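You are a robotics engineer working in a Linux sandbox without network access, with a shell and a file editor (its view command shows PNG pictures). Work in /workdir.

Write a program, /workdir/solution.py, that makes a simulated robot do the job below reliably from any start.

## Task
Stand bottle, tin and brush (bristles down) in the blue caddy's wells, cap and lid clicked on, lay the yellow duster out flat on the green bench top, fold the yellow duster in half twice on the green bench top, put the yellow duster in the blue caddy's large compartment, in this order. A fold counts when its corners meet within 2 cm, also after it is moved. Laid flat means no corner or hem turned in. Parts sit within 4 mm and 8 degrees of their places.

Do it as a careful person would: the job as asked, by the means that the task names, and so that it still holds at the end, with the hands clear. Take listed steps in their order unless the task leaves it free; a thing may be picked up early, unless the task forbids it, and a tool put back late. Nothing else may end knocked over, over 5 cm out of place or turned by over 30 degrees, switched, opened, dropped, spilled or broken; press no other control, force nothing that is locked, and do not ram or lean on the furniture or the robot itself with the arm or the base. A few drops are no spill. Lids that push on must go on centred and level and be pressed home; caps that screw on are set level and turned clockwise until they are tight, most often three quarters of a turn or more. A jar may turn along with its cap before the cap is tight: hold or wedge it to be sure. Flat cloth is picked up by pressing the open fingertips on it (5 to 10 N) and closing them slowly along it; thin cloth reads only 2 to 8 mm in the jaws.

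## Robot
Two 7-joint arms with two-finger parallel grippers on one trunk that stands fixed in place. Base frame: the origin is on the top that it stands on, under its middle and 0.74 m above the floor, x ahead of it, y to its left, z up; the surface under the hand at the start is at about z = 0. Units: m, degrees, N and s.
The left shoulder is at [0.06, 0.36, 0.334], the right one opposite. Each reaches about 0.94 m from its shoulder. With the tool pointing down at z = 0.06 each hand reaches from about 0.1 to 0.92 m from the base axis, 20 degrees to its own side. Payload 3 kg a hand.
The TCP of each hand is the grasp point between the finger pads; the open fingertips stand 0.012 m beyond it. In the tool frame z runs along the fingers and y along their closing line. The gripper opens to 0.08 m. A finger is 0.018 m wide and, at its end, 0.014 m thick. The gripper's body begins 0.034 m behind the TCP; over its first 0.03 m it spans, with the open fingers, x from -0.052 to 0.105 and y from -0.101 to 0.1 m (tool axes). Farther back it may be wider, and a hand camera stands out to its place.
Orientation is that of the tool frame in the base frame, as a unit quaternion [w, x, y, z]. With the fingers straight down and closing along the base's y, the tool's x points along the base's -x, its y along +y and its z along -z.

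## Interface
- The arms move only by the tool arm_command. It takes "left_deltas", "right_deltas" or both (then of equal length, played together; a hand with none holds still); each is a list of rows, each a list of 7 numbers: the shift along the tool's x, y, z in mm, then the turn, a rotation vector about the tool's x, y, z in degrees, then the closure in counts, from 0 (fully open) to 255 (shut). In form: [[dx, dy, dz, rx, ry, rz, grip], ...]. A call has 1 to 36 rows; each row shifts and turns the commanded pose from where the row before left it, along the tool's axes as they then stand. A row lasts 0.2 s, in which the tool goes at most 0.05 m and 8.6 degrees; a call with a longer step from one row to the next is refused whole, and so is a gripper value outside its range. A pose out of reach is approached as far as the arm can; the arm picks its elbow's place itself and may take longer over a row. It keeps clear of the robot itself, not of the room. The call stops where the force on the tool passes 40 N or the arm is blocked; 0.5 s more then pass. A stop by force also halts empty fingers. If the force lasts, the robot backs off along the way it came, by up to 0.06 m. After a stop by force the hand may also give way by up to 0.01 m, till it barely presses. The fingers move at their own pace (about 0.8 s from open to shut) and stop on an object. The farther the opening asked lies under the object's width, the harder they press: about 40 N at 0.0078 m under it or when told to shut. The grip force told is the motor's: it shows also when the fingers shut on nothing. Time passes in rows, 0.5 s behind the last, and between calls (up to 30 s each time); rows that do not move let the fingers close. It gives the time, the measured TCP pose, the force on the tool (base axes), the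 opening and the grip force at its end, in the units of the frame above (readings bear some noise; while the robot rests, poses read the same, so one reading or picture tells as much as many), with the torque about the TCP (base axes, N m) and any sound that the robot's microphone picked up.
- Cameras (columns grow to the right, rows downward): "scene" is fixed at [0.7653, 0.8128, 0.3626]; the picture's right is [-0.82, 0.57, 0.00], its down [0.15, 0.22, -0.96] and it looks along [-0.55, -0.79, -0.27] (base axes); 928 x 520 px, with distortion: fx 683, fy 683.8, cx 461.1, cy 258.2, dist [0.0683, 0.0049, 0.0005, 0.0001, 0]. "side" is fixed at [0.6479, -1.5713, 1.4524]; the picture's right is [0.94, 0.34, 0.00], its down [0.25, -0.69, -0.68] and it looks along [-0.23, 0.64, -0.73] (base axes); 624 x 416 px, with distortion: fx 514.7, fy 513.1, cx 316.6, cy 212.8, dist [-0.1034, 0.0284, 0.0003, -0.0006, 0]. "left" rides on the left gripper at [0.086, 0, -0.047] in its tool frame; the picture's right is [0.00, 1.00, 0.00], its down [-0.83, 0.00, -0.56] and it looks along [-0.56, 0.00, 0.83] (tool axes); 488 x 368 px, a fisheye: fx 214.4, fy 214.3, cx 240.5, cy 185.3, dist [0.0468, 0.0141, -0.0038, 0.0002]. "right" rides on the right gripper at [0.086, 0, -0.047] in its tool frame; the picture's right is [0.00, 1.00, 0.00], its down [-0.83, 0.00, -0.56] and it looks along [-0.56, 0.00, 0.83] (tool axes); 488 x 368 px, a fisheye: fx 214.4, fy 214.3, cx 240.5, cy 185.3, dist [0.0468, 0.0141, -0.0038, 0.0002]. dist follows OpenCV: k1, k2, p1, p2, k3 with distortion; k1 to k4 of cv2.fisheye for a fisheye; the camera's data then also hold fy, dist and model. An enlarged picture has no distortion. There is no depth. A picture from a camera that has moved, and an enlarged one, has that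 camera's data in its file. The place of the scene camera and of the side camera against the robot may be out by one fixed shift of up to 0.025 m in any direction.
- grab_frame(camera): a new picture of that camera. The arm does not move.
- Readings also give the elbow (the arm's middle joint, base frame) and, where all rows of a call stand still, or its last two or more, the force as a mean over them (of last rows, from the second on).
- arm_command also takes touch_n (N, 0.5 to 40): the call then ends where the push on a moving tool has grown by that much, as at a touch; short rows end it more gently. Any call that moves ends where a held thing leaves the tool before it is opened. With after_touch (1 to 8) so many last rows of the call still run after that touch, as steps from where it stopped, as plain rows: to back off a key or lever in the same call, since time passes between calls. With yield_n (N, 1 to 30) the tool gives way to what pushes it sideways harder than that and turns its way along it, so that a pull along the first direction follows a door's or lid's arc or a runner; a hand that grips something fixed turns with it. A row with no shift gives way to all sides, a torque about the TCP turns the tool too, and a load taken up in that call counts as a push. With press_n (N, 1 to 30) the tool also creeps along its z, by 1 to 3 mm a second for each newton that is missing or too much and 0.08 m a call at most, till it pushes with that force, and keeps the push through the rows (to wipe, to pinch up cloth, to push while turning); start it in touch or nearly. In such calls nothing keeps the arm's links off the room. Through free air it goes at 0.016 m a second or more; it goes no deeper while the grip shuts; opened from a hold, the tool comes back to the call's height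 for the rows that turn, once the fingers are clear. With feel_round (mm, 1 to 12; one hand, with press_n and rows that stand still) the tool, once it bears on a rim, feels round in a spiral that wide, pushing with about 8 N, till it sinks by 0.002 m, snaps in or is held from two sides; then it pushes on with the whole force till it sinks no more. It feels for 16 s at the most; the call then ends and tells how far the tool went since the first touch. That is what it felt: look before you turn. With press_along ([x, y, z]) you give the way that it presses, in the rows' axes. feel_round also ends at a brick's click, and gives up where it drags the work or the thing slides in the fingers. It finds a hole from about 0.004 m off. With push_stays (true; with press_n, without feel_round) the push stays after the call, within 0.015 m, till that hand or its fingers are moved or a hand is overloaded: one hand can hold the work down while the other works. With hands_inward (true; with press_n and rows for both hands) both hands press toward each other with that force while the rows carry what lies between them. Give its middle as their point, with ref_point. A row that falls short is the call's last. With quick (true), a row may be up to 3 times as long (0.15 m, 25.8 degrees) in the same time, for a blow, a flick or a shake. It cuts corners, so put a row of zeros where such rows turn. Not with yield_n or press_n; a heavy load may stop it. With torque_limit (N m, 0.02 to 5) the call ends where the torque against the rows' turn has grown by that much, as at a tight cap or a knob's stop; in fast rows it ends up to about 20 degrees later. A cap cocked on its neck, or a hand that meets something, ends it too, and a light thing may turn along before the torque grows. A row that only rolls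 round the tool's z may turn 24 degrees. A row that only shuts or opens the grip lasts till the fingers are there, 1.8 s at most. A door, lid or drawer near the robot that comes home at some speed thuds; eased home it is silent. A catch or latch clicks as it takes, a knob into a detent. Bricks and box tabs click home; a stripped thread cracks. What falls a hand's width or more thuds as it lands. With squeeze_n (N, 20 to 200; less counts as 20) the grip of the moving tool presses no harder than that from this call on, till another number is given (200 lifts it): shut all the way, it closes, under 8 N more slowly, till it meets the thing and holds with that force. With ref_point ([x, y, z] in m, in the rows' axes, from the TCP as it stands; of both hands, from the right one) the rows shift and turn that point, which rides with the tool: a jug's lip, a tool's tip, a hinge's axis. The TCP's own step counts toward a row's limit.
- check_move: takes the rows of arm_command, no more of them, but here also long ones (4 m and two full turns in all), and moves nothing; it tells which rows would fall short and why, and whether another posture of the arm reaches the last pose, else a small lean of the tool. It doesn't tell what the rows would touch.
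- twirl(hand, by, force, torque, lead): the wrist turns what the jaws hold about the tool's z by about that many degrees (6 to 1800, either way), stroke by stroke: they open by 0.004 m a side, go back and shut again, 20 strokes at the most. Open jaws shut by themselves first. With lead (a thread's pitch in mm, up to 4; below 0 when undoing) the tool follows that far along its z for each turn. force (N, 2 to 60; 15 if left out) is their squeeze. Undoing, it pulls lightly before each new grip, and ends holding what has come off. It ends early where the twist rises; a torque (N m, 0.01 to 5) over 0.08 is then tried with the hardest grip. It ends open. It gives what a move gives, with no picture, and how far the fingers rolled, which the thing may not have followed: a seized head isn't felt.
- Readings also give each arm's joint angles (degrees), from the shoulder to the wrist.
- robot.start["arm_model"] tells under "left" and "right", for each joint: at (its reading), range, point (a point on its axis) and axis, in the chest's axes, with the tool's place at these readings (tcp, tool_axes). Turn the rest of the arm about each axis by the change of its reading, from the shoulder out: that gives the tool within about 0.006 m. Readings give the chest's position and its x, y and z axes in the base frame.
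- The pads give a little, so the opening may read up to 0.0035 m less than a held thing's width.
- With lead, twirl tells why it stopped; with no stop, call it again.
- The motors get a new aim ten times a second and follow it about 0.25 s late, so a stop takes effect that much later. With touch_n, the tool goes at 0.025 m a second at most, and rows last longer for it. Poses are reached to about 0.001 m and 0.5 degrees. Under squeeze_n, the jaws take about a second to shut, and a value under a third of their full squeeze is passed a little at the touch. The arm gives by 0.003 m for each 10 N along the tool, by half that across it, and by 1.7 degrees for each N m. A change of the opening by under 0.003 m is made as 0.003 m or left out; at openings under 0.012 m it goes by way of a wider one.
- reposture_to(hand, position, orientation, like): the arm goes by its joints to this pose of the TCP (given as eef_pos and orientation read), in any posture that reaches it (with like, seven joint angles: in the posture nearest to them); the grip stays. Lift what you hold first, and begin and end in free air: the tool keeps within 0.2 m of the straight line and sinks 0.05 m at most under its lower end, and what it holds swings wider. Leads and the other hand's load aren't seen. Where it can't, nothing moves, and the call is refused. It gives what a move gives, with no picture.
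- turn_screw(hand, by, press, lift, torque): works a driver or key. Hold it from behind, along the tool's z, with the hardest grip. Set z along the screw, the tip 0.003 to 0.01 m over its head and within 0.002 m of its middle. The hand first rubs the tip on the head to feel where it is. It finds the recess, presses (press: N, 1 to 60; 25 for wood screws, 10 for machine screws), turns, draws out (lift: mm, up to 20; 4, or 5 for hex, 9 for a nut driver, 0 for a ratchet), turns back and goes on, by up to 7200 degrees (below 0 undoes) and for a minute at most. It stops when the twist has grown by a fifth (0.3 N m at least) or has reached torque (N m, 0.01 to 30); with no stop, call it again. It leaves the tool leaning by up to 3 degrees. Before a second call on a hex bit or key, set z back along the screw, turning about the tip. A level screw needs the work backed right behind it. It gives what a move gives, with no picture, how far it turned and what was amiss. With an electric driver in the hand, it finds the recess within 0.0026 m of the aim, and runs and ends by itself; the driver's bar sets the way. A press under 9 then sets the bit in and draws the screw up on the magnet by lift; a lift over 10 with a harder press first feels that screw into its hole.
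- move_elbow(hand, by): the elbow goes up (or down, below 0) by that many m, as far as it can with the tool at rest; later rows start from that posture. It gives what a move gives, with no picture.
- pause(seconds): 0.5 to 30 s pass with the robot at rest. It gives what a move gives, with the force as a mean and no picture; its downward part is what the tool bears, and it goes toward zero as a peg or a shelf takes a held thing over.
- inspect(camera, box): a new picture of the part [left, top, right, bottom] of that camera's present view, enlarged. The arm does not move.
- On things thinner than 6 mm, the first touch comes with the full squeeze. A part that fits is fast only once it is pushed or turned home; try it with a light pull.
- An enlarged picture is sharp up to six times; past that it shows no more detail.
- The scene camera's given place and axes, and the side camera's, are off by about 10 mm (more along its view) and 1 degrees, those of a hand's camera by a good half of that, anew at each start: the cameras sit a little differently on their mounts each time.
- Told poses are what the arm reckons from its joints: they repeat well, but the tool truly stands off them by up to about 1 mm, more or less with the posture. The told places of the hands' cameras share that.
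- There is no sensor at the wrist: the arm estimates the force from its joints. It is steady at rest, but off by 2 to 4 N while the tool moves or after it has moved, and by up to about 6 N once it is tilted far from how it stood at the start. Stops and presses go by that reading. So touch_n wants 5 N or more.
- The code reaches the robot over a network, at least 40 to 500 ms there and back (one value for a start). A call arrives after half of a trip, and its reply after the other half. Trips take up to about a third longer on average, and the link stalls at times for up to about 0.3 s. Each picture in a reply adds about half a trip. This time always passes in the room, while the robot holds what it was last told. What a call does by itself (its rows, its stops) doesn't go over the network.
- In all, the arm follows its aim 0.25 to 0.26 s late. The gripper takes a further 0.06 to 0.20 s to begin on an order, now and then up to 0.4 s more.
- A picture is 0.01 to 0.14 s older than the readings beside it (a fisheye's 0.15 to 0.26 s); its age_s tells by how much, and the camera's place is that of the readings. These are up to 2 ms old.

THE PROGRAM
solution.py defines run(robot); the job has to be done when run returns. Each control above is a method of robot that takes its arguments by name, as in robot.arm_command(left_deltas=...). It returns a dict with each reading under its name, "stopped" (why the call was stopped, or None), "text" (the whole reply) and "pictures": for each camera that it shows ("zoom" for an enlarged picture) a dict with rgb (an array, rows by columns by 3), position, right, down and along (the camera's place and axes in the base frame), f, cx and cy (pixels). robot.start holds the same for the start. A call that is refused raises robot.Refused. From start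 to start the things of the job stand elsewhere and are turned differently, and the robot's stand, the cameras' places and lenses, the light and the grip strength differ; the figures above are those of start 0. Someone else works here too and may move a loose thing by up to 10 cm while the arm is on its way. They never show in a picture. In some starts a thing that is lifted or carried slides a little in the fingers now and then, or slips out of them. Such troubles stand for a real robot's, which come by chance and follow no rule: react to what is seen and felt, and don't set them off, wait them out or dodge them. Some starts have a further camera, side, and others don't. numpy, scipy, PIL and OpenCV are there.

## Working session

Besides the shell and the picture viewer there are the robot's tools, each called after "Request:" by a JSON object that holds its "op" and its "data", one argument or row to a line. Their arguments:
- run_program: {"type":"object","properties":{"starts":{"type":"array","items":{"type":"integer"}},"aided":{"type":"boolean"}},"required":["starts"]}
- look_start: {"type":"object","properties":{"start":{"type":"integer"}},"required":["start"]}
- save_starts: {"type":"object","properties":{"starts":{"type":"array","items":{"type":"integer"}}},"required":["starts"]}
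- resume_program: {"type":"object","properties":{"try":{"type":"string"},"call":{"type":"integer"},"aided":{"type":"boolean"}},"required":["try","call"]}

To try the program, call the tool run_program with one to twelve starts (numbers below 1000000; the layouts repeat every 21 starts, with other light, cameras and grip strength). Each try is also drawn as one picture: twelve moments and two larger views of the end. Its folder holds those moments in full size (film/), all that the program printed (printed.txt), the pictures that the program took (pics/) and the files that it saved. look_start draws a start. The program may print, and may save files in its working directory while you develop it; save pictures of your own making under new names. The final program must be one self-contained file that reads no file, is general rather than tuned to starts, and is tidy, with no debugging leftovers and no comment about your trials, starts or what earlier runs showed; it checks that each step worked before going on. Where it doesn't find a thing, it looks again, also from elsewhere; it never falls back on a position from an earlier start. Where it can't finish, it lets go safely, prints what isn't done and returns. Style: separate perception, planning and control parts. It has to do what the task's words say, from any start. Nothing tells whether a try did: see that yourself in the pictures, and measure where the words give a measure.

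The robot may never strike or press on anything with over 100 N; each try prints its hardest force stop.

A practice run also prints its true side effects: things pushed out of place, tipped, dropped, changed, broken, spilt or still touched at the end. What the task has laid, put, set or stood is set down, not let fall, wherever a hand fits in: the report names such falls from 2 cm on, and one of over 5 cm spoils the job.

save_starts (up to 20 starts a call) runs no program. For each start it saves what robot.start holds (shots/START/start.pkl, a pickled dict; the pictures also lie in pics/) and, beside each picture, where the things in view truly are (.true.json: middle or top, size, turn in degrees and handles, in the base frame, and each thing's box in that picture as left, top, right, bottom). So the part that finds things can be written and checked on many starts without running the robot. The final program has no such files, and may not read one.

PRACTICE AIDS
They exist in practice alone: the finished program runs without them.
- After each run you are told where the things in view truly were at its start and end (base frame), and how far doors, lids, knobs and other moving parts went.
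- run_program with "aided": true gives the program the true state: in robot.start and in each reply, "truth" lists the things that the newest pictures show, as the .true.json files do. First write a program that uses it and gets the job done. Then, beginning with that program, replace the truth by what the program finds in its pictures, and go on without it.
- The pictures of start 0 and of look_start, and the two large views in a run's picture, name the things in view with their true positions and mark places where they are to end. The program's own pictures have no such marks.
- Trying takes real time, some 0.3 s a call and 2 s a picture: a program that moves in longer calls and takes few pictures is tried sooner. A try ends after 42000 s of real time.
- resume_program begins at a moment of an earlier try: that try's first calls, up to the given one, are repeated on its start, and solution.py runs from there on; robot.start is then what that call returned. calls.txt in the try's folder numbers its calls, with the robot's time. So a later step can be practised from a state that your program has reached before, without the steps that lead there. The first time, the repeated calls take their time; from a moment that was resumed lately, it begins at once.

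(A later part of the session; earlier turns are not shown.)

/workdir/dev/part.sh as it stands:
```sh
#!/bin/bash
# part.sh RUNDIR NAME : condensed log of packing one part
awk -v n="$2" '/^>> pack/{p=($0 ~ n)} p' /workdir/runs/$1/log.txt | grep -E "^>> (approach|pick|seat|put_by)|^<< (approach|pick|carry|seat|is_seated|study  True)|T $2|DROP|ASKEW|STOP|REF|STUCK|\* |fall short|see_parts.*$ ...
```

```bash
cd /workdir && cat src/a_common.py src/d_control.py
```

```text
"""Packs the panel-care kit into its caddy, then lays out, folds and stows the duster.

Everything is reckoned in the bench frame: the base frame turned so that u runs along the
bench and v across it.  Lengths are in metres, angles in degrees.
"""
from collections import namedtuple
from itertools import chain, combinations, islice, product

import cv2
import numpy as np
from scipy.spatial import cKDTree
from scipy.spatial.transform import Rotation


# ======================================================================================
# Geometry and the shapes of things
# ======================================================================================

def turn(axes, *angles):
    """Rotation matrix of successive turns about the moving axes."""
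    return Rotation.from_euler(axes, angles if len(angles) > 1 else angles[0], degrees=True).as_matrix()


def heading(angle):
    return np.array([np.cos(np.radians(angle)), np.sin(np.radians(angle))])


def bearing(vector):
    return float(np.degrees(np.arctan2(vector[1], vector[0])))


def wrap(angle, about=0.0, period=360.0):
    """The equivalent of an angle that is nearest to another."""
    return about + (angle - about + period / 2) % period - period / 2


def length(vector):
    return np.linalg.norm(vector, axis=-1)


def unit(vector):
    return vector / np.maximum(length(vector)[..., None], 1e-12)


def angle_between(a, b):
    return float(np.degrees(np.arccos(np.clip(a @ b, -1, 1))))


def left_of(vector):
    """A level vector turned a quarter anticlockwise."""
    return vector @ [[0, 1], [-1, 0]]


def ring(radius, z, count=96):
    return np.column_stack([radius * heading(np.arange(count) * 360 / count).T, np.full(count, z)])


def corners(half_u, half_v, z):
    return np.array([[half_u, half_v, z], [-half_u, half_v, z], [-half_u, -half_v, z], [half_u, -half_v, z]])


def lathe(*profile):
    """Points of a round body, from (radius, height) pairs."""
    return np.vstack([ring(radius, z) for radius, z in profile])


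UP = np.array([0.0, 0.0, 1.0])
TO_BENCH = turn('Z', 45)
BENCH = (-0.29, 0.89, -0.34, 0.44)          # u and v limits of the bench top
HANDS = ('left', 'right')
FINGERS_DOWN = np.diag([-1.0, 1.0, -1.0])


def on_bench(point, margin=0.0):
    return BENCH[0] + margin < point[0] < BENCH[1] - margin and BENCH[2] + margin < point[1] < BENCH[3] - margin


class Pose(namedtuple('Pose', 'u v z yaw pitch roll gap', defaults=(0.0, 0.0, 0.08))):
    """A hand's pose.  At yaw 0 its camera is on the -u side and its jaws close along v;
    a positive pitch points the fingers toward the camera's side."""

    @property
    def point(self):
        return np.array(self[:3])

    @property
    def axes(self):
        return turn('Z', self.yaw) @ FINGERS_DOWN @ turn('XY', self.roll, self.pitch)

    def but(self, **changes):
        return self._replace(**changes)

    def shifted(self, du=0.0, dv=0.0, dz=0.0):
        return self.but(u=self.u + du, v=self.v + dv, z=self.z + dz)


class Place(namedtuple('Place', 'u v z yaw tilt roll', defaults=(0.0, 0.0, 0.0))):
    """Where a thing's own frame is: its foot's middle, and how it is turned."""

    @property
    def point(self):
        return np.array(self[:3])

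    @property
    def axes(self):
        return turn('ZYX', self.yaw, self.tilt, self.roll)

    def carry(self, points):
        return self.point + np.asarray(points) @ self.axes.T

    @property
    def up(self):
        return self.axes[:, 2]

    @property
    def upright(self):
        return self.tilt == 0 and self.roll == 0


CADDY_HALF, CADDY_FLOOR, CADDY_RIM = (0.110, 0.145), 0.004, 0.023
COMPARTMENT = (0.0, 0.040)                  # middle of the large compartment, in the caddy
COMPARTMENT_HALF = (0.106, 0.101)
BOARD_TOP = 0.008
DUSTER_SIDE = 0.296

# colour: the colour that a part is known by;  patch: points of the surface of that colour
# hull: points of the whole part;  width: across the jaws;  grip: height of the grasp point
# well: its place in the caddy;  seat: height of its foot there;  mouth: height where it enters
# host: the part that it clicks on to;  banded: whether the patch is a band round it
Part = namedtuple('Part', 'colour patch hull width height grip well seat mouth host banded', defaults=(None, False))

CAP_HULL = lathe((0.0125, 0.0), (0.0125, 0.0225))
LID_HULL = lathe((0.025, 0.0), (0.025, 0.0125))
BRUSH_BACK = np.vstack([corners(0.0335, 0.0095, 0.017), corners(0.035, 0.009, 0.019), corners(0.033, 0.011, 0.019),
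                        corners(0.035, 0.009, 0.031), corners(0.033, 0.011, 0.031), corners(0.032, 0.008, 0.034)])
PARTS = {
    'bottle': Part('teal', lathe((0.0169, 0.0295), (0.0169, 0.0552)),
                   lathe((0.017, 0.0), (0.017, 0.063), (0.0095, 0.079), (0.005, 0.086)),
                   0.034, 0.086, 0.052, (0.074, -0.103), CADDY_FLOOR, 0.026, banded=True),
    'tin': Part('cream', ring(0.0205, 0.0338), lathe((0.024, 0.0), (0.024, 0.034)),
                0.048, 0.034, 0.036, (0.012, -0.103), CADDY_FLOOR, 0.018),
    'brush': Part('wood', BRUSH_BACK, np.vstack([BRUSH_BACK, corners(0.032, 0.009, 0.0)]),
                  0.022, 0.034, 0.034, (-0.062, -0.103), CADDY_FLOOR, 0.020),
    'cap': Part('teal', CAP_HULL, CAP_HULL, 0.026, 0.023, 0.0165, (0.074, -0.103), 0.0725, 0.090, 'bottle'),
    'lid': Part('red', LID_HULL, LID_HULL, 0.050, 0.013, 0.0160, (0.012, -0.103), 0.030, 0.038, 'tin'),
}
# The ways to know each part.  A tin whose top is turned away shows only its steel.
GUISES = {name: [part] for name, part in PARTS.items()}
GUISES['tin'].append(PARTS['tin']._replace(colour='steel', patch=PARTS['tin'].hull, banded=True))

# The caddy's floor, its walls and partition, and the rims of its wells.
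CADDY_PIECES = [corners(*CADDY_HALF, CADDY_FLOOR),
                *(corners(0.002, CADDY_HALF[1], CADDY_RIM) + (u, 0, 0) for u in (-0.108, 0.108)),
                *(corners(CADDY_HALF[0], 0.002, CADDY_RIM) + (0, v, 0) for v in (-0.143, -0.063, 0.143)),
                *(rim + (*PARTS[name].well, 0) for name, rim in (
                    ('bottle', ring(0.024, 0.026)), ('tin', ring(0.030, 0.018)), ('brush', corners(0.041, 0.017, 0.020))))]


def seat_of(name, caddy):
    """The place where a part is to end."""
    return Place(*caddy.carry([*PARTS[name].well, PARTS[name].seat]), caddy.yaw)


def middle_of_part(name, place):
    return place.carry([0, 0, PARTS[name].height / 2])


def in_caddy(point, caddy, margin=0.0):
    return (np.abs((point - caddy.point) @ caddy.axes)[:2] < np.add(CADDY_HALF, margin)).all()


def is_plain(name, place, caddy):
    """Whether a part is in or on its well, or else so far from the caddy that it can't be leaning on it."""
    return (not in_caddy(place.point, caddy, 0.045)
            or place.upright and length((place.point - seat_of(name, caddy).point)[:2]) < 0.012)


# ======================================================================================
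# Control
# ======================================================================================

ROW_TIME = 0.2
GATHERED = 0.015                                     # the jaws' opening once they have gathered cloth
Pace = namedtuple('Pace', 'speed spin quick')        # m/s, degrees/s, whether rows are quick ones
FAST, BRISK = Pace(0.40, 90, True), Pace(0.23, 41, False)
STEADY, GENTLE, SLOW = Pace(0.14, 41, False), Pace(0.10, 30, False), Pace(0.025, 10, False)


class Arms:
    """Moves the hands through lists of poses and keeps the newest readings."""

    def __init__(self, robot):
        self.robot = robot
        self.state = robot.start
        self.model = robot.start['arm_model']
        self.chest = np.array(robot.start['chest position'])
        self.aim = {hand: Pose(0, 0, 0, 45, gap=self.gap(hand)) for hand in HANDS}
        self.sounds = ''

    def gap(self, hand):
        return self.state[hand + '_finger_gap']

    def force(self, hand):
        return TO_BENCH @ self.state[hand + '_contact_force']

    def shoulder(self, hand):
        return TO_BENCH @ (self.chest + self.model[hand]['point'][0])

    def pose(self, hand):
        w, x, y, z = self.state[hand + '_orientation']
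        axes = TO_BENCH @ Rotation.from_quat([x, y, z, w]).as_matrix() @ FINGERS_DOWN
        yaw, roll, pitch = Rotation.from_matrix(axes).as_euler('ZXY', degrees=True)
        aim = self.aim[hand]
        return Pose(*TO_BENCH @ self.state[hand + '_eef_pos'], wrap(yaw, aim.yaw), pitch, -roll, aim.gap)

    def steps(self, paths, pace):
        """For each hand, its pose now and after each row on the way through its path.  The hands keep abreast."""
        paths = {hand: np.array([self.pose(hand), *(path if isinstance(path, list) else [path])])
                 for hand, path in paths.items()}
        spans = np.array([np.diff(path, axis=0) for path in paths.values()])
        times = np.maximum(length(spans[..., :3]) / pace.speed, np.abs(spans[..., 3:6]).sum(axis=-1) / pace.spin)
        counts = np.maximum(np.ceil(times.max(axis=0) / ROW_TIME - 1e-6), 1).astype(int)
        return {hand: [Pose(*path[0])] + [Pose(*values[:6], end[6]) for start, end, count in zip(path, path[1:], counts)
                                          for values in np.linspace(start, end, count + 1)[1:]]
                for hand, path in paths.items()}

    @staticmethod
    def rows(steps, first=0):
        """One call's worth of rows, from a step on."""
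        def row(a, b):
            spin = Rotation.from_matrix(a.axes.T @ b.axes).as_rotvec(degrees=True)
            return np.round([*1000 * (b.point - a.point) @ a.axes, *spin, 255 * np.clip(1 - b.gap / 0.08, 0, 1)], 4).tolist()

        return {hand + '_deltas': list(map(row, poses[first:], poses[first + 1:first + 37])) for hand, poses in steps.items()}

    def note(self, reply):
        self.state = reply
        self.sounds += str(reply.get('heard', ''))

    def move(self, paths, pace=BRISK, rest=0, **options):
        """Leads hands through poses and lets them rest for so many rows; False if they are stopped."""
        steps = {hand: poses + poses[-1:] * rest for hand, poses in self.steps(paths, pace).items()}
        self.aim.update({hand: poses[-1] for hand, poses in steps.items()})
        for first in range(0, max(map(len, steps.values())) - 1, 36):
            self.note(self.robot.arm_command(**self.rows(steps, first), **options, **({'quick': True} if pace.quick else {})))
            if self.state['stopped'] or any('out of reach' in key for key in self.state):
                return False
        return True

    def carry(self, paths, pace, rest=0):
        """Leads hands that hold cloth through poses.  Cloth that settles in the jaws is reported as lost,
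        so they go on where they still bear on it.  False if it is gone or they are stopped."""
        steps = {hand: poses[1:] for hand, poses in self.steps(paths, pace).items()}
        while not self.move({hand: [pose.but(gap=self.aim[hand].gap) for pose in steps[hand]] for hand in steps}, pace, rest):
            if 'left the tool' not in str(self.state['stopped']) or not self.keep_hold(steps):
                return False
            done = max(np.argmin([length(pose.point - self.pose(hand).point) for pose in steps[hand]]) for hand in steps) + 1
            steps = {hand: poses[done:] for hand, poses in steps.items()}
            if not all(steps.values()):
                break
        return self.keep_hold(steps)

    def keep_hold(self, hands):
        """Tightens light grips that have gone slack.  False if a hand has nothing left in it."""
        for gap in (FOUR_LAYERS, 0.0):
            slack = {hand: self.pose(hand).but(gap=gap) for hand in hands if not self.bear([hand]) and self.aim[hand].gap > gap}
            if slack:
                self.move(slack)
        return self.bear(hands)

    def can_move(self, paths):
        return 'fall short' not in self.robot.check_move(**self.rows(self.steps(paths, Pace(0.5, 100, True))))['text']

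    def bear(self, hands):
        """Whether the jaws of all these hands are held apart by something."""
        return all(self.gap(hand) > 0.0009 and self.state[hand + '_grasp_force']
                   > (1.5 if self.gap(hand) > self.aim[hand].gap + 0.0009 else 8) for hand in hands)

    def press(self, hand, force, rows, **options):
        """Presses straight down, however the hand leans."""
        pose = self.pose(hand)
        return self.move({hand: pose}, rest=rows - 1, press_n=force, press_along=(-UP @ pose.axes).tolist(), **options)

    def gather(self, hands, force, sweep=(0.0, 0.0)):
        """Presses the open fingertips on cloth and closes them along it; with `sweep`, one finger stays
        where it is while the other closes that way.  False if they are stopped before they are nearly shut."""
        poses = {hand: self.pose(hand).but(gap=self.gap(hand)) for hand in hands}
        count = int(max(pose.gap for pose in poses.values()) / 0.006) + 1
        paths = {hand: [pose] * 2 + [pose.but(gap=gap).shifted(*(pose.gap - gap) / 2 * np.array(sweep)).shifted(0.0003 * (i % 2))
                                     for i, gap in enumerate(np.linspace(pose.gap, GATHERED, count))]
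                 for hand, pose in poses.items()}
        return self.move(paths, press_n=force) or max(map(self.gap, hands)) < GATHERED + 0.005

    def clamp(self, hands, sweep=(0.0, 0.0), holds=(0.0,)):
        """Shuts the jaws on gathered cloth, to the first of the openings `holds` that bears on it,
        since a harder grip squeezes inner layers out.  False if a hand got nothing."""
        loose = hands
        for before, gap in zip((GATHERED, *holds), holds):
            poses = {hand: self.pose(hand).but(gap=gap).shifted(*(before - gap) / 3 * np.array(sweep), 0.001) for hand in loose}
            if not self.move(poses) and not self.bear(loose):
                self.move({hand: self.pose(hand).shifted(dz=0.001) for hand in loose})
            loose = [hand for hand in hands if not self.bear([hand])]
            if not loose:
                return all(self.gap(hand) < GATHERED + 0.001 for hand in hands)
        return False

    def swing(self, hand, pose, joints):
        """Goes to a pose by the joints, into the posture nearest to the given one."""
        x, y, z, w = Rotation.from_matrix(TO_BENCH.T @ pose.axes).as_quat()
        try:
            self.note(self.robot.reposture_to(hand=hand, position=(pose.point @ TO_BENCH).tolist(),
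                                              orientation=[w, x, y, z], like=[float(q) for q in joints]))
        except self.robot.Refused:
            return False
        self.aim[hand] = pose.but(gap=self.aim[hand].gap)
        return not self.state['stopped']

    def swing_out(self, hand, pose, elbow=30):
        """Goes to a pose with the elbow swung outward, away from the post between the arms."""
        side = 1 if hand == 'right' else -1
        toward = bearing(pose.point - self.shoulder(hand))
        wrist = side * (toward - pose.yaw) + 0.4 * elbow
        return self.swing(hand, pose, [side * (toward - 45) - elbow, 20, elbow, 130, -0.7 * elbow, 40, wrist])


class Eye:
    """The right hand's camera."""

    def __init__(self, robot, arms):
        self.robot, self.arms = robot, arms
        self.mount, self.cast = np.zeros(6), np.zeros(2)
        self.lens = Picture(robot.start['pictures']['right'], self.mount)
        pose = arms.pose('right')
        self.offset, self.attitude = (self.lens.origin - pose.point) @ pose.axes, pose.axes.T @ self.lens.axes

    def over(self, u, v, z, yaw, pitch=20.0):
        """The hand's pose that puts the camera at a point."""
        return Pose(*(np.array([u, v, z]) - Pose(0, 0, 0, yaw, pitch).axes @ self.offset), yaw, pitch)

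    def look(self):
        return Picture(self.robot.grab_frame(camera='right')['pictures']['right'], self.mount, self.cast)

    def zoom(self, point, radius):
        """An enlarged picture of a ball about a point."""
        pose = self.arms.pose('right')
        self.lens.told_origin, self.lens.told_axes = pose.point + pose.axes @ self.offset, pose.axes @ self.attitude
        self.lens.remount(self.mount)
        size = np.array(self.lens.rgb.shape[1::-1])
        half = np.clip(np.arctan(radius / length(point - self.lens.origin)) * self.lens.focal[0], 30, 150)
        middle = np.clip(self.lens.project(np.array(point)), half, size - half)
        box = [int(x) for x in (*(middle - half), *(middle + half))]
        return Picture(self.robot.inspect(camera='right', box=box)['pictures']['zoom'], self.mount, self.cast)
```

```bash
cd /workdir && bash dev/part.sh 107_start72 cap 150 | tail -60
```

```text
>> pick
T cap [0.1039 0.3698 0.024 ] yaw 16.0 tilt 88
<< pick  True
>> put_by
T cap [0.1068 0.3684 0.027 ] yaw 83.0 tilt 144
<< carry  (0.1011, 0.3699, 0.0156, 154.1104, 42, 0)
STOP stopped in row 3 (right hand): the force on the tool changed by as much as was asked
T cap [0.1068 0.3684 0.016 ] yaw 82.0 tilt 145
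T cap [0.0948 0.3748 0.012 ] yaw 86.0 tilt 180
{cap:(0.0937, 0.3739, 0.0225, 0, 180.0000)}
>> approach
<< approach  (0.0937, 0.3739, 0.0156, 154.1264, 45, 0, 0.0420)
>> pick
T cap [0.0948 0.3734 0.023 ] yaw 86.0 tilt 180
<< pick  True
>> put_by
T cap [0.0912 0.3755 0.028 ] yaw 60.0 tilt 111
<< carry  (0.0942, 0.3728, 0.0173, 154.1264, -24, 0)
STOP stopped in row 4 (right hand): the force on the tool changed by as much as was asked
T cap [0.0919 0.3748 0.016 ] yaw 61.0 tilt 112
T cap [0.1025 0.3712 0.012 ] yaw 17.0 tilt 88
{cap:(0.0924, 0.3745, 0.0130, -22.3840, 90)}
>> approach
<< approach  (0.0998, 0.3714, 0.0169, 154.2175, -15, 0, 0.0420)
>> pick
T cap [0.1025 0.3712 0.024 ] yaw 16.0 tilt 88
<< pick  True
>> put_by
T cap [0.1025 0.3712 0.024 ] yaw 16.0 tilt 87
T cap [0.1061 0.3677 0.028 ] yaw 83.0 tilt 144
<< carry  (0.1011, 0.3699, 0.0156, 154.2175, 42, 0)
STOP stopped in row 4 (right hand): the force on the tool changed by as much as was asked
T cap [0.1054 0.3684 0.016 ] yaw 83.0 tilt 145
T cap [0.0948 0.3748 0.012 ] yaw 86.0 tilt 180
{cap:(0.0934, 0.3739, 0.0225, 0, 180.0000)}
>> approach
<< approach  (0.0934, 0.3739, 0.0156, 154.1553, 45, 0, 0.0420)
>> pick
T cap [0.094  0.3741 0.024 ] yaw 86.0 tilt 180
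<< pick  True
>> put_by
T cap [0.0912 0.3755 0.028 ] yaw 59.0 tilt 111
<< carry  (0.0942, 0.3728, 0.0173, 154.1553, -24, 0)
STOP stopped in row 3 (right hand): the force on the tool changed by as much as was asked
T cap [0.0912 0.3741 0.016 ] yaw 60.0 tilt 112
T cap [0.1025 0.3712 0.012 ] yaw 17.0 tilt 88
T cap [0.1025 0.3712 0.012 ] yaw 16.0 tilt 88
{cap:(0.0923, 0.3742, 0.0130, -21.9196, 90)}
>> approach
<< approach  (0.0956, 0.3727, 0.0158, 162.6369, 45, 0, 0.0420)
>> pick
T cap [0.1032 0.3705 0.024 ] yaw 20.0 tilt 87
<< pick  True
>> put_by
T cap [0.0948 0.3719 0.027 ] yaw -38.0 tilt 16
<< carry  (0.0974, 0.3722, 0.0228, 162.6369, -27, 0)
STOP stopped in row 3 (right hand): the force on the tool changed by as much as was asked
T cap [0.0962 0.3719 0.014 ] yaw -39.0 tilt 16
T cap [0.0962 0.3705 0.012 ] yaw -42.0 tilt 0
STUCK the cap could not be put in its place
```

```bash
cd /workdir && bash dev/part.sh 107_start72 cap 150 | head -100
```

```text
>> approach
#410 t347.2 w1221 swing r [0.1019 0.1995 0.1703] [178.2 -15.1   0.1] F [ 0.  1. -2.] gap 0.0343 gf 0 q [ 74  -1  -5 149  29  28 -89]
{cap:(-0.0175, 0.1258, 0.0080, 0)}
#414 check (row 4: the arm would meet the robot's body; short by 0.051 m and 0.0 degrees; no clear posture reaches the last pose from here; it does wi
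#415 check (row 4: the arm would meet the robot's body; short by 0.047 m and 0.0 degrees; no clear posture reaches the last pose from here; it does wi
#416 check (row 4: the arm would meet the robot's body; short by 0.031 m and 0.0 degrees; no clear posture reaches the last pose from here; it does wi
#417 check (row 2: the arm would meet the robot's body; short by 0.024 m and 5.0 degrees; no clear posture reaches the last pose from here; it does wi
#418 check (row 2: the arm would meet the robot's body; short by 0.032 m and 6.0 degrees; another posture of the arm reaches the last pose)
#419 check (row 2: the arm would meet the robot's body; short by 0.01 m and 2.0 degrees; no clear posture reaches the last pose from here; it does wit
{cap:(-0.0174, 0.1261, 0.0080, 0)}
<< approach  (-0.0174, 0.1261, 0.0245, 152.9240, 0, 0, 0.0420)
>> pick
T cap [-0.0184  0.1273  0.032 ] yaw 139.0 tilt 0
<< pick  True
>> seat
DROP cap 1 of 28 [0.0101 0.1568 0.0367]
T cap [0.0297 0.1655 0.013 ] yaw -147.0 tilt 90
<< carry  None
>> put_by
<< seat  False
{cap:(0.0180, 0.1663, 0.0130, -9.0439, 90)}
>> approach
<< approach  (0.0350, 0.1636, 0.0169, 171.3832, -15, 0, 0.0420)
>> pick
T cap [0.029  0.1648 0.025 ] yaw -144.0 tilt 90
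<< pick  True
>> put_by
T cap [0.1068 0.3698 0.028 ] yaw 170.0 tilt 30
<< carry  (0.1051, 0.3691, 0.0230, 171.3832, 45, 0)
STOP stopped in row 4 (right hand): the force on the tool changed by as much as was asked
T cap [0.1061 0.3691 0.016 ] yaw 170.0 tilt 30
T cap [0.0919 0.3663 0.012 ] yaw 171.0 tilt 0
{cap:(0.0915, 0.3648, 0)}
>> approach
{cap:(0.0914, 0.3646, 0)}
{cap:(0.0921, 0.3646, 0)}
<< approach  (0.0921, 0.3646, 0.0165, 154.6199, -15, 0, 0.0420)
>> pick
T cap [0.0919 0.3649 0.023 ] yaw 171.0 tilt 0
<< pick  True
>> seat
STOP stopped in row 8 (right hand): the held thing left the tool
T cap [0.1796 0.4158 0.014 ] yaw 106.0 tilt 97
<< carry  None
>> put_by
T cap [0.1782 0.4101 0.012 ] yaw 108.0 tilt 88
<< seat  False
{cap:(0.1824, 0.4185, 0.0130, 62.2274, 90, 180.0000)}
>> approach
* right hand out of reach, approached as far as the  : row 3 (row 3: the arm is stretched; short by 0.012 m and 2.0 degrees)
REFUSED reposture_to it found no way there; nothing moved
<< approach  (0.1745, 0.4033, 0.0169, 65.2931, -15, 0, 0.0420)
>> pick
T cap [0.1768 0.4101 0.025 ] yaw 112.0 tilt 87
<< pick  True
>> put_by
T cap [0.1775 0.4108 0.025 ] yaw 112.0 tilt 87
T cap [0.0969 0.3656 0.027 ] yaw 92.0 tilt 147
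<< carry  (0.0970, 0.3656, 0.0230, 65.2931, 45, 0)
STOP stopped in row 4 (right hand): the force on the tool changed by as much as was asked
T cap [0.0976 0.3663 0.016 ] yaw 92.0 tilt 147
T cap [0.1004 0.3719 0.012 ] yaw 89.0 tilt 180
{cap:(0.0992, 0.3724, 0.0225, 0, 180.0000)}
>> approach
<< approach  (0.0992, 0.3724, 0.0156, 153.6894, 45, 0, 0.0420)
>> pick
T cap [0.1004 0.3719 0.023 ] yaw 89.0 tilt 180
<< pick  True
>> put_by
T cap [0.0997 0.3712 0.023 ] yaw 89.0 tilt 180
T cap [0.0905 0.3748 0.028 ] yaw 63.0 tilt 111
<< carry  (0.0942, 0.3729, 0.0173, 153.6894, -24, 0)
T cap [0.0905 0.3748 0.016 ] yaw 67.0 tilt 114
T cap [0.1047 0.3762 0.013 ] yaw 23.0 tilt 90
{cap:(0.0942, 0.3788, 0.0130, -19.6296, 90)}
>> approach
<< approach  (0.1104, 0.3731, 0.0169, 163.9314, -15, 0, 0.0420)
>> pick
T cap [0.1039 0.3755 0.025 ] yaw 30.0 tilt 90
<< pick  True
>> put_by
T cap [0.1032 0.3748 0.024 ] yaw 30.0 tilt 90
T cap [0.1047 0.3677 0.026 ] yaw 80.0 tilt 150
<< carry  (0.1047, 0.3676, 0.0230, 163.9314, 45, 0)
STOP stopped in row 3 (right hand): the force on the tool changed by as much as was asked
T cap [0.1061 0.3677 0.015 ] yaw 81.0 tilt 151
T cap [0.0976 0.3705 0.012 ] yaw 85.0 tilt 180
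{cap:(0.0962, 0.3701, 0.0225, 0, 180.0000)}
>> approach
<< approach  (0.0962, 0.3701, 0.0156, 154.0266, 45, 0, 0.0420)
>> pick
T cap [0.0976 0.3691 0.024 ] yaw 85.0 tilt 180
<< pick  True
>> put_by
T cap [0.0969 0.3698 0.024 ] yaw 85.0 tilt 180
T cap [0.0919 0.3748 0.027 ] yaw 59.0 tilt 111
<< carry  (0.0942, 0.3728, 0.0173, 154.0266, -24, 0)
STOP stopped in row 3 (right hand): the force on the tool changed by as much as was asked
T cap [0.0905 0.3748 0.016 ] yaw 63.0 tilt 115
T cap [0.1039 0.3698 0.012 ] yaw 16.0 tilt 88
```

```bash
cd /workdir && cat src/b_see.py
```

```text
# ======================================================================================
# Perception
# ======================================================================================

class Picture:
    """A hand camera's picture and its place.  `mount` is the error of the told place:
    a shift and a rotation vector in the camera's own axes."""

    def __init__(self, data, mount, cast=(0.0, 0.0)):
        self.rgb = cv2.GaussianBlur(np.asarray(data['rgb'], np.float32), (0, 0), 0.9)
        self.told_origin = TO_BENCH @ data['position']
        self.told_axes = TO_BENCH @ np.column_stack([data['right'], data['down'], data['along']])
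        self.focal = np.array([data['f'], data.get('fy', data['f'])])
        self.centre = np.array([data['cx'], data['cy']])
        self.bend = np.array([*data['dist'][::-1], 1.0]) if data.get('model') == 'fisheye' else None
        self.cast = np.array(cast)
        self.remount(mount)

    def remount(self, mount):
        self.origin = self.told_origin + self.told_axes @ mount[:3]
        self.axes = self.told_axes @ Rotation.from_rotvec(mount[3:]).as_matrix()

    def project(self, points):
        local = (points - self.origin) @ self.axes
        flat, depth = local[..., :2], local[..., 2:]
        if self.bend is None:
            return self.centre + self.focal * flat / np.maximum(depth, 1e-4)
        angle = np.arctan2(length(flat)[..., None], depth)
        return self.centre + self.focal * unit(flat) * angle * np.polyval(self.bend, angle ** 2)

    def rays(self, pixels):
        flat = (pixels - self.centre) / self.focal
        if self.bend is None:
            return unit(np.column_stack([flat, np.ones(len(flat))])) @ self.axes.T
        angles = np.linspace(0, 1.5, 300)
        angle = np.interp(length(flat), angles * np.polyval(self.bend, angles ** 2), angles)
        return np.column_stack([unit(flat) * np.sin(angle)[:, None], np.cos(angle)]) @ self.axes.T

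    def spot(self, pixels, z):
        """Where the rays of pixels meet a level plane."""
        rays = self.rays(pixels)
        return self.origin + rays * (z - self.origin[2]) / np.minimum(rays[:, 2:], -0.05)

    def pixel(self, point):
        """The size of a pixel at a point."""
        return length(point - self.origin) / self.focal[0]

    def shows(self, pixels):
        return ((pixels > 2) & (pixels < np.array(self.rgb.shape[1::-1]) - 3)).all(axis=-1)

    def sample(self, pixels):
        pixels = np.clip(pixels, -9999, 9999).astype(np.float32)
        return cv2.remap(self.rgb, pixels[..., 0], pixels[..., 1], cv2.INTER_LINEAR)

    def top_view(self, area, z, cell):
        """The picture laid on a level plane: rows run along v, columns along u."""
        u, v = np.meshgrid(np.arange(area[0], area[1], cell), np.arange(area[2], area[3], cell))
        return self.sample(self.project(np.dstack([u, v, np.full_like(u, z)])))

    def mask(self, colour, rgb=None):
        rgb = self.rgb if rgb is None else rgb
        red, blue = np.moveaxis(tint(rgb) - self.cast, -1, 0)
        mask = COLOURS[colour](red, blue)
        if colour == 'cream':                # glare bleaches it
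            mask |= (rgb[..., :2].min(axis=-1) > 240) & (rgb[..., 2] < rgb[..., 1] - 9)
        if colour == 'steel':                # as opposed to dark grey
            mask &= rgb.max(axis=-1) > 80
        return mask.astype(np.uint8)


def tint(rgb):
    """Log of red and of blue over green, which shade hardly changes."""
    logs = np.log(rgb + 6.0)
    return logs[..., [0, 2]] - logs[..., [1]]


# Tints relative to that of the green bench top, which takes the camera's colour cast out.
COLOURS = {
    'green': lambda red, blue: (np.abs(red) < 0.15) & (np.abs(blue) < 0.12),
    'blue': lambda red, blue: (blue > 0.28) & (red < 0.2),
    'teal': lambda red, blue: (blue - red > 0.13) & (blue > 0.07) & (blue < 0.31) & (blue - red > 1.6 * blue - 0.15),
    'red': lambda red, blue: (red > 0.55) & (blue > 0.0),
    'wood': lambda red, blue: (red > 0.38) & (red < 0.8) & (blue > -0.38) & (blue < -0.05),
    'cream': lambda red, blue: (red > 0.26) & (red < 0.43) & (blue > -0.09) & (blue < 0.055),
    'steel': lambda red, blue: (red > 0.15) & (red < 0.45) & (blue > -0.09) & (blue < 0.24),
    'yellow': lambda red, blue: (red > 0.28) & (red < 0.75) & (blue < -0.22),
}


def bench_tint(picture):
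    """The commonest greenish tint on the bench top."""
    tints = tint(picture.top_view(BENCH, 0.0, 0.005)).reshape(-1, 2)
    return np.median(tints[(tints[:, 0] < -0.1) & (tints[:, 1] < 0.0)], axis=0)


def blobs(mask, smallest):
    mask = cv2.morphologyEx(mask, cv2.MORPH_OPEN, np.ones((3, 3), np.uint8))
    contours, _ = cv2.findContours(mask, cv2.RETR_EXTERNAL, cv2.CHAIN_APPROX_NONE)
    contours = sorted(contours, key=cv2.contourArea, reverse=True)
    return [c[:, 0].astype(float) for c in contours if cv2.contourArea(c) >= smallest]


def solve(residuals, start, tolerance, rounds=3):
    """Gauss-Newton least squares that discounts residuals beyond the tolerance."""
    values = np.array(start, float)
    for _ in range(rounds):
        now = residuals(values)
        slopes = np.column_stack([residuals(values + step) - now for step in 1e-5 * np.eye(len(values))]) / 1e-5
        weights = 1 / np.sqrt(1 + (now / tolerance) ** 2)
        values -= np.linalg.lstsq(slopes * weights[:, None], now * weights, rcond=1e-6)[0]
    return values


# ---- the caddy, which also serves to calibrate the camera's mount

def caddy_edges():
    """Points on the caddy's edges, their level outward normals, and whether they are on a well."""
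    def box(half, count):
        ends = corners(*half, 0.0)
        share = np.linspace(0.12, 0.88, count)[:, None]
        sides = [(a, b) for a, b in zip(ends, np.roll(ends, -1, axis=0))]
        return (np.vstack([a + share * (b - a) for a, b in sides]),
                np.repeat([unit(a + b) for a, b in sides], count, axis=0))

    def circle(radius):
        return ring(radius, 0.0, 48), ring(1.0, 0.0, 48)

    rims = [(box(CADDY_HALF, 24), (0, 0, 0.0228), 1, False)]
    for name, outer, inner, z in (('bottle', circle(0.0240), circle(0.0175), 0.0261),
                                  ('tin', circle(0.0299), circle(0.0246), 0.0179)):
        rims += [(outer, (*PARTS[name].well, z), 1, True), (inner, (*PARTS[name].well, z), -1, True)]
    rims.append((box((0.0356, 0.0116), 8), (*PARTS['brush'].well, 0.0183), -1, True))
    return (np.vstack([points + middle for (points, _), middle, _, _ in rims]),
            np.vstack([side * normals for (_, normals), _, side, _ in rims]),
            np.concatenate([np.full(len(points), well) for (points, _), _, _, well in rims]))


CADDY_POINTS, CADDY_NORMALS, CADDY_ON_WELL = caddy_edges()


def find_caddy(picture):
    """The caddy's rough place, from its blue outline and the dark wells at one end."""
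    cell = 0.002
    for outline in blobs(picture.mask('blue', picture.top_view(BENCH, CADDY_RIM, cell)), 0.03 / cell ** 2):
        middle, size, angle = cv2.minAreaRect((outline * cell + BENCH[::2]).astype(np.float32))
        if np.abs(np.sort(size) / 2 - CADDY_HALF).max() < 0.018:
            yaw = angle if size[0] < size[1] else angle + 90
            places = [Place(*middle, 0.0, wrap(yaw + flip)) for flip in (0, 180)]
            return min(places, key=lambda place: picture.mask('blue', picture.sample(
                picture.project(place.carry(CADDY_POINTS[CADDY_ON_WELL]))[None])).sum())
    return None


def match_caddy(picture, place, reach):
    """Looks for each caddy edge within reach of where it should be.  Returns the function
    that gives, for any place of the caddy, how far the edges that were found lie from it."""
    points, normals = place.carry(CADDY_POINTS), CADDY_NORMALS @ place.axes.T
    pixels = picture.project(points)
    along = unit(picture.project(points + 1e-4 * np.cross(normals, UP)) - pixels)
    across = along @ [[0, -1], [1, 0]]
    scale = ((picture.project(points + 1e-4 * normals) - pixels) * across).sum(axis=1) / 1e-4
    across, scale = across * np.sign(scale)[:, None], np.abs(scale)

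    facing = (unit(picture.origin - points) * normals).sum(axis=1)
    to_green, to_blue, to_dark = (0, 0.7, -0.7), (-0.4, 0, 0.9), (-0.58, -0.58, -0.58)
    change = np.where(CADDY_ON_WELL[:, None], np.where(facing[:, None] < 0, to_blue, to_dark), to_green)
    share = np.linspace(-1, 1, 61)
    lines = pixels[:, None] + across[:, None] * (np.maximum(reach * scale, 2.5)[:, None] * share)[..., None]
    rise = sum(picture.sample(lines + (side * along + 0.7 * across)[:, None])
               - picture.sample(lines + (side * along - 0.7 * across)[:, None]) for side in (-1.5, 0, 1.5)) / 3
    strength = (rise * change[:, None]).sum(axis=2)
    best = np.argmax(strength * np.exp(-0.5 * share ** 2), axis=1)
    rows = np.arange(len(best))
    found = ((strength[rows, best] > 2.5) & (np.abs(share[best]) < 0.95) & picture.shows(lines).all(axis=1)
             & ((facing < -0.1) | ((facing > 0.1) & CADDY_ON_WELL)))
    if reach > 0.004:
        found &= ~CADDY_ON_WELL
    edges, across = lines[rows, best][found], across[found]
    metres = picture.pixel(points[found])
    return lambda at: ((picture.project(at.carry(CADDY_POINTS[found])) - edges) * across).sum(axis=1) * metres


def calibrate(pictures, caddy):
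    """Fits the camera's mount and the caddy's place to pictures from several sides."""
    values = np.array([0, 0, 0, 0, 0, 0, caddy.u, caddy.v, caddy.yaw])

    def apply(fit):
        for picture in pictures:
            picture.remount(fit[:6])
        return Place(fit[6], fit[7], 0.0, fit[8])

    for reach in (0.02, 0.01, 0.005, 0.002, 0.0015, 0.001):
        matches = [match_caddy(picture, apply(values), reach) for picture in pictures]

        def residuals(fit):
            place = apply(fit)
            return np.concatenate([match(place) for match in matches] + [0.02 * fit[:3], 0.02 * fit[3:6]])
        values = solve(residuals, values, 0.3 * reach)
    return values[:6], apply(values), np.median(np.abs(residuals(values)))


def track_caddy(picture, caddy):
    """The caddy's place as this picture shows it, or None if it isn't about where it was."""
    best, most = None, 50
    for reaches in ((0.003, 0.002, 0.001), (0.015, 0.007, 0.003, 0.002, 0.001)):
        values = np.array(caddy[:4])
        for reach in reaches:
            match = match_caddy(picture, Place(*values), reach)
            values = solve(lambda fit: np.r_[match(Place(*fit)), 10 * fit[2], 0.0005 * (fit[3] - caddy.yaw)],
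                           values, 0.15 * reach)
        place = Place(values[0], values[1], 0.0, values[3])
        misses = np.abs(match(place))
        hits = (misses < max(0.0003, 0.5 * picture.pixel(place.point))).sum()
        if hits > max(most, 0.55 * len(misses)) and length(place.point - caddy.point) < 0.025:
            best, most = place, hits
    return best


# ---- the parts

Sighting = namedtuple('Sighting', 'place misfit')
DIRECTIONS = heading(np.arange(0, 360, 5))


def patch_misfit(picture, outline, part):
    """Returns the function that gives, for any place of a part, how far each point of a blob's outline
    lies outside the part's coloured patch, and by how much the patch is wider than the blob."""
    rays = picture.rays(outline[::len(outline) // 60 + 1])
    sight = unit(rays.mean(axis=0))
    side = unit(np.cross(sight, picture.axes[:, 0]))
    frame = np.column_stack([side, np.cross(sight, side), sight])

    def spread(vectors):
        local = vectors @ frame
        return (local[:, :2] / local[:, 2:]) @ DIRECTIONS

    seen = spread(rays) + 1 / picture.focal[0]

    def misfit(place):
        patch = place.carry(part.patch) - picture.origin
        extents, distance = spread(patch), length(patch.mean(axis=0))
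        outside = (seen - extents.max(axis=0)).max(axis=1)
        wider = np.ptp(extents, axis=0) - np.ptp(seen, axis=0)
        if part.banded:
            for end, outward in zip(np.split(np.arange(len(patch)), 2), (-1, 1)):
                if outward * patch[end[0]] @ place.up < 0:
                    outside = np.maximum(outside, -(seen - extents[end].max(axis=0)).max(axis=1))
            facing = ((part.patch * [1, 1, 0]) @ place.axes.T * patch).sum(axis=1) < 0
            wider = np.ptp(extents[facing if facing.any() else slice(None)], axis=0) - np.ptp(seen, axis=0)
            wider -= np.clip(wider, 0, 0.004 / distance)
        return outside * distance, wider * distance

    return misfit


def fit_part(picture, outline, name, posture):
    """Fits a part, resting as `posture` says, to a blob: its place on the bench and its turn."""
    middle = posture.carry(PARTS[name].patch).mean(axis=0)
    if PARTS[name].banded:
        axis = posture.up
        middle -= 0.012 * unit(np.cross(axis, np.cross(picture.rays(outline).mean(axis=0), axis)))
    spot = picture.spot(outline, middle[2]).mean(axis=0)
    place = posture._replace(u=posture.u + spot[0] - middle[0], v=posture.v + spot[1] - middle[1])
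    free = ('u', 'v') if name != 'brush' and posture.upright else ('u', 'v', 'yaw')
    misfit = patch_misfit(picture, outline, PARTS[name])
    values = [getattr(place, key) for key in free]
    for tolerance in (0.004, 0.0005):
        values = solve(lambda fit: misfit(place._replace(**dict(zip(free, fit))))[0], values, tolerance)
    place = place._replace(**dict(zip(free, values)))
    outside, wider = misfit(place)
    return Sighting(place, np.abs(outside).mean() + np.abs(wider).mean() / 4)


def floor_under(picture, name, place, caddy):
    """The height of what a part rests on: the caddy's floor, the bare bench, or else the board."""
    if in_caddy(place.point, caddy):
        return CADDY_FLOOR
    hull = place.carry(PARTS[name].hull)
    foot = hull[hull[:, 2] < hull[:, 2].min() + 0.012]
    around = (foot + 0.006 * unit((foot - foot.mean(axis=0)) * [1, 1, 0])) * [1, 1, 0]
    outline = cv2.convexHull(picture.project(hull).astype(np.float32))
    pixels = [pixel for pixel in picture.project(around) if cv2.pointPolygonTest(outline, tuple(pixel), False) < 0]
    green = picture.mask('green', picture.sample(np.array([pixels]))).mean() if pixels else 1.0
    return 0.0 if green > 0.4 or in_caddy(place.point, caddy, 0.1) else BOARD_TOP


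def flipped(part, place):
    """The other way for a part to have its coloured patch in the same place."""
    return Place(*2 * place.carry(part.patch).mean(axis=0) - place.point, place.yaw, place.tilt, place.roll + 180)


def evenness(picture, name, place):
    """The darkest over the brightest spots on the top of a cap or a lid.  It is low where that end is the open one."""
    part = PARTS[name]
    face = np.array([ring(share * part.width / 2, part.height, 32) for share in (0.3, 0.6, 0.7, 0.8, 0.9)])
    light = picture.sample(picture.project(place.carry(face))).max(axis=2) + 1
    return np.percentile(light[1:-1], 10) / np.percentile(light, 90)


def right_way_round(picture, name, place):
    """Tells a part's top from its foot.  A cap or a lid is open at its foot.  Another part is above the
    bench and has its top up, or if it lies about level, it hides what is under its body."""
    part, ways = PARTS[name], (place, flipped(PARTS[name], place))
    if part.host:
        facing, away = sorted(ways, key=lambda at: at.up @ (at.point - picture.origin))
        return facing if evenness(picture, name, facing) > {'cap': 0.5, 'lid': 0.7}[name] else away

    def doubt(at):
        body = at.carry(part.hull + 0.15 * (part.hull.mean(axis=0) - part.hull))
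        colours = picture.sample(picture.project(body)[None])
        bared = (picture.mask('green', colours) | picture.mask('blue', colours)).mean()
        return body[:, 2].min() < -0.003, bared if abs(at.up[2]) < 0.35 else -at.up[2]

    return min(ways, key=doubt)


def cream_on_top(pictures, place):
    """How well the pictures bear out that the tin's top is where a place has it; below 0 if they deny it."""
    top = place.carry(lathe((0.008, PARTS['tin'].height), (0.016, PARTS['tin'].height)))
    return sum(max(unit(picture.origin - top.mean(axis=0)) @ place.up, 0)
               * (picture.mask('cream', picture.sample(picture.project(top)[None])).mean() - 0.3) for picture in pictures)


def explain_blob(picture, outline, name, caddy):
    """The likeliest way for a part to show as this blob: standing, in or on its well, or lying."""
    part, turns = PARTS[name], (0, 60, 120)

    def rest(posture):
        place = fit_part(picture, outline, name, posture).place
        floor = floor_under(picture, name, place, caddy)
        return fit_part(picture, outline, name, place._replace(z=posture.z + floor))

    fits = [rest(Place(0, 0, 0, yaw)) for yaw in (turns if name == 'brush' else turns[:1])]
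    if length(fits[0].place.point - seat_of(name, caddy).point) < 0.15:
        fits += [fit_part(picture, outline, name, Place(0, 0, z, caddy.yaw)) for z in (part.seat, part.mouth)]
    best = min(fits, key=lambda fit: fit.misfit)
    if name != 'lid' and best.misfit > 0.0003 + 0.5 * picture.pixel(best.place.point):
        on_side = dict(roll=90) if name == 'brush' else dict(tilt=90)
        lying = min((rest(Place(0, 0, part.width / 2, yaw, **on_side)) for yaw in turns), key=lambda fit: fit.misfit)
        if 1.5 * lying.misfit < best.misfit:
            best = lying
    return best if best.place.upright and not part.host else best._replace(place=right_way_round(picture, name, best.place))


def patches(picture, colour, known=()):
    """The outlines and the rough places of the blobs of a colour that are about the size of a part,
    leaving out what the known (name, place) pairs account for."""
    mask = picture.mask(colour)
    for name, place in known:
        if colour in (PARTS[name].colour, 'steel'):
            points = PARTS[name].hull if colour == 'steel' else PARTS[name].patch
            outline = cv2.convexHull(picture.project(place.carry(points)).astype(np.int32))
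            cv2.fillConvexPoly(mask, outline, 0)
            cv2.polylines(mask, [outline], True, 0, 3 + int(0.003 / picture.pixel(place.point)))
    for outline in blobs(mask, 12):
        spot = picture.spot(outline, 0.03).mean(axis=0)
        size = 2 * cv2.minEnclosingCircle(outline.astype(np.float32))[1] * picture.pixel(spot)
        if on_bench(spot) and 0.012 < size < 0.13:
            yield outline, spot


def see_parts(picture, names, caddy):
    """The places of those of the named parts that a picture plainly shows."""
    seen = []
    for colour in {PARTS[name].colour for name in names}:
        rivals = [name for name in PARTS if PARTS[name].colour == colour]
        for outline, spot in patches(picture, colour):
            if picture.shows(outline).all() and np.ptp(outline, axis=0).max() * picture.pixel(spot) > 0.016:
                fits = {name: explain_blob(picture, outline, name, caddy) for name in rivals}
                name = min(fits, key=lambda name: fits[name].misfit)
                place, misfit = fits[name]
                if name in names and misfit < 0.0012 + 0.6 * picture.pixel(spot) and is_plain(name, place, caddy):
                    seen.append((misfit, name, place))
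    return {name: place for _, name, place in sorted(seen, reverse=True)}


def agreed_place(pictures, name, caddy):
    """The place at which at least three pictures plainly show a part, or None."""
    places = list(filter(None, (see_parts(picture, [name], caddy).get(name) for picture in pictures)))
    return next((place for place in places if sum(length(place.point - other.point) < 0.004 for other in places) >= 3), None)


def meeting_point(views):
    """Where the lines of sight to the blobs of (picture, outline) pairs come nearest, and how far each passes from it."""
    rays = [unit(picture.rays(outline).mean(axis=0)) for picture, outline in views]
    across = np.array([np.eye(3) - np.outer(ray, ray) for ray in rays])
    origins = np.array([picture.origin for picture, _ in views])
    point = np.linalg.lstsq(across.sum(axis=0), np.einsum('nij,nj->i', across, origins), rcond=1e-6)[0]
    return point, length(np.einsum('nij,nj->ni', across, point - origins))


def fit_askew(pictures, name, part, near, known):
    """The place of a part that may lean any way and be partly hidden, from pictures taken on several sides, or None."""
    views = [(picture, outline) for picture in pictures for outline in islice(
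        (outline for outline, spot in patches(picture, part.colour, known) if length(spot - near) < 0.05), 1)]
    while len(views) > 1 and meeting_point(views)[1].max() > 0.012:
        del views[np.argmax(meeting_point(views)[1])]
    if len(views) < 2:
        return None
    misfits, middle = [patch_misfit(picture, outline, part) for picture, outline in views], meeting_point(views)[0]

    def fit_from(axes):
        def place_of(fit):
            turned = Rotation.from_rotvec(fit[3:]) * Rotation.from_matrix(axes)
            return Place(*middle + fit[:3] - turned.apply(part.patch.mean(axis=0)), *turned.as_euler('ZYX', degrees=True))

        def residuals(fit):
            place = place_of(fit)
            outside = np.concatenate([misfit(place)[0] for misfit in misfits])
            return np.r_[np.where(outside > 0, outside, outside / 2), 0.0005 * fit[3:]]

        values = np.zeros(6)
        for tolerance in (0.004, 0.001, 0.0004):
            values = solve(residuals, values, tolerance)
        return Sighting(place_of(values), np.minimum(np.abs(residuals(values)), 0.002).mean())

    leans = (0, 0), (45, 0), (-45, 0), (0, 45), (0, -45), (0, 90), (80, 0)
    best = min((fit_from(turn('ZYX', yaw, *lean)) for yaw in (0, 60, 120) for lean in leans), key=lambda fit: fit.misfit)
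    if best.misfit > 0.001:
        return None
    if part.colour == 'steel':
        return max(best.place, flipped(part, best.place), key=lambda place: cream_on_top(pictures, place))
    return right_way_round(views[0][0], name, best.place)


# ---- the duster

Tip = namedtuple('Tip', 'point legs angle')             # legs: the outline's directions away from it
Quad = namedtuple('Quad', 'corners sides dent')         # dent: how far the outline strays from the sides


def duster_outline(picture, z):
    """The outline of the largest yellow blob on the bench, taken to lie at a height:
    anticlockwise, with a point to each millimetre."""
    for outline in blobs(picture.mask('yellow'), 150):
        points = picture.spot(outline, z)[::-1, :2]
        if on_bench(points.mean(axis=0)):
            points = (points + np.roll(points, 1, axis=0) + np.roll(points, -1, axis=0)) / 3
            points = points if cv2.contourArea(points.astype(np.float32), True) > 0 else points[::-1]
            way = np.cumsum(length(points - np.roll(points, 1, axis=0)))
            return np.column_stack([np.interp(np.arange(0, way[-1], 0.001), way, x, period=way[-1]) for x in points.T])
    return None


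def middle_of(outline):
    moments = cv2.moments((1000 * outline).astype(np.float32))
    return np.array([moments['m10'], moments['m01']]) / moments['m00'] / 1000


def find_tips(outline):
    """The outline's sharp outward corners."""
    def ahead(steps):
        return np.roll(outline, -steps, axis=0)

    legs = np.stack([unit(ahead(23) - ahead(6)), unit(ahead(-23) - ahead(-6))], axis=1)
    chords = unit(ahead(10) - outline), unit(ahead(-10) - outline)
    sharpness = np.where((left_of(chords[0]) * chords[1]).sum(axis=1) > 0, (chords[0] * chords[1]).sum(axis=1), -1)
    peaks = sharpness >= np.max([np.roll(sharpness, steps) for steps in range(-15, 16)], axis=0)
    angles = np.degrees(np.arccos(np.clip((legs[:, 0] * legs[:, 1]).sum(axis=1), -1, 1)))
    return [Tip(outline[i], legs[i], angles[i]) for i in np.flatnonzero(peaks & (sharpness > -0.65) & (angles < 112))]


def fit_quad(outline):
    """The outline's four outermost corners, anticlockwise from that toward -u and -v."""
    box = cv2.boxPoints(cv2.minAreaRect((1000 * outline).astype(np.float32)))
    along, across = unit(box[1] - box[0]), unit(box[2] - box[1])
    diagonals = np.array([-along - across, along - across, along + across, across - along])
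    ends = outline[np.argmax(outline @ diagonals.T, axis=0)]
    ends = np.roll(ends, -np.argmin(ends.sum(axis=1)), axis=0)
    frame = (1000 * ends).astype(np.float32)
    dent = max(abs(cv2.pointPolygonTest(frame, tuple(1000 * point), True)) for point in outline[::3]) / 1000
    return Quad(ends, length(np.roll(ends, -1, axis=0) - ends), dent)


def side_toward(quad, way):
    """The ends, anticlockwise, of the side that faces a bearing."""
    first = np.argmax(unit(np.roll(quad.corners, -1, axis=0) - quad.corners) @ left_of(heading(way)))
    return quad.corners[first], quad.corners[(first + 1) % 4]


def crossing(outline, point, inward, width=0.01):
    """Where a broad line through a point enters the outline, and where it leaves it."""
    aside = np.abs((outline - point) @ left_of(inward))
    depths = (outline - point)[aside < aside.min() + width] @ inward
    return point + depths.min() * inward, point + depths.max() * inward


def stagger(picture, outline, quad):
    """How far the top layer ends inside the twice folded duster's outline, near the loose corners.
    Its edge is the innermost place where shadow gives way to light."""
    closed, loose = side_toward(quad, 180)
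    along, depths = unit(closed - loose), np.arange(0.002, 0.045, 0.0005)
    inward, found = -left_of(along), []
    for band in np.arange(0.010, 0.050, 0.001).reshape(5, -1):
        edges = np.array([crossing(outline, loose + way * along, inward, 0.001)[0] for way in band])
        points = np.insert(edges[:, None] + depths[:, None] * inward, 2, 0.011, axis=2)
        light = np.log(picture.sample(picture.project(points))[..., :2].mean(axis=(0, 2)) + 6)
        found.append(depths[2:-2][light[4:] - light[:-4] > 0.055].max(initial=0.0))
    return np.median(found)


def duster_is_gone(picture, outline):
    """Whether bare bench now shows where the duster's border lay."""
    border = outline + 0.008 * left_of(unit(np.roll(outline, -5, axis=0) - np.roll(outline, 5, axis=0)))
    pixels = picture.project(np.column_stack([border, np.zeros(len(border))]))
    colours = picture.sample(pixels[picture.shows(pixels)][None]) if picture.shows(pixels).any() else None
    return colours is not None and picture.mask('green', colours).sum() > 0.4 * picture.mask('yellow', colours).sum()


def cloth_lies_at(picture, point, radius):
    """Whether the duster covers much of a spot on the bench."""
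    spot = np.vstack([ring(share * radius, 0.002, 16) for share in (0.3, 0.7, 1.0)]) + np.append(point, 0)
    return picture.mask('yellow', picture.sample(picture.project(spot)[None])).mean() > 0.3
```

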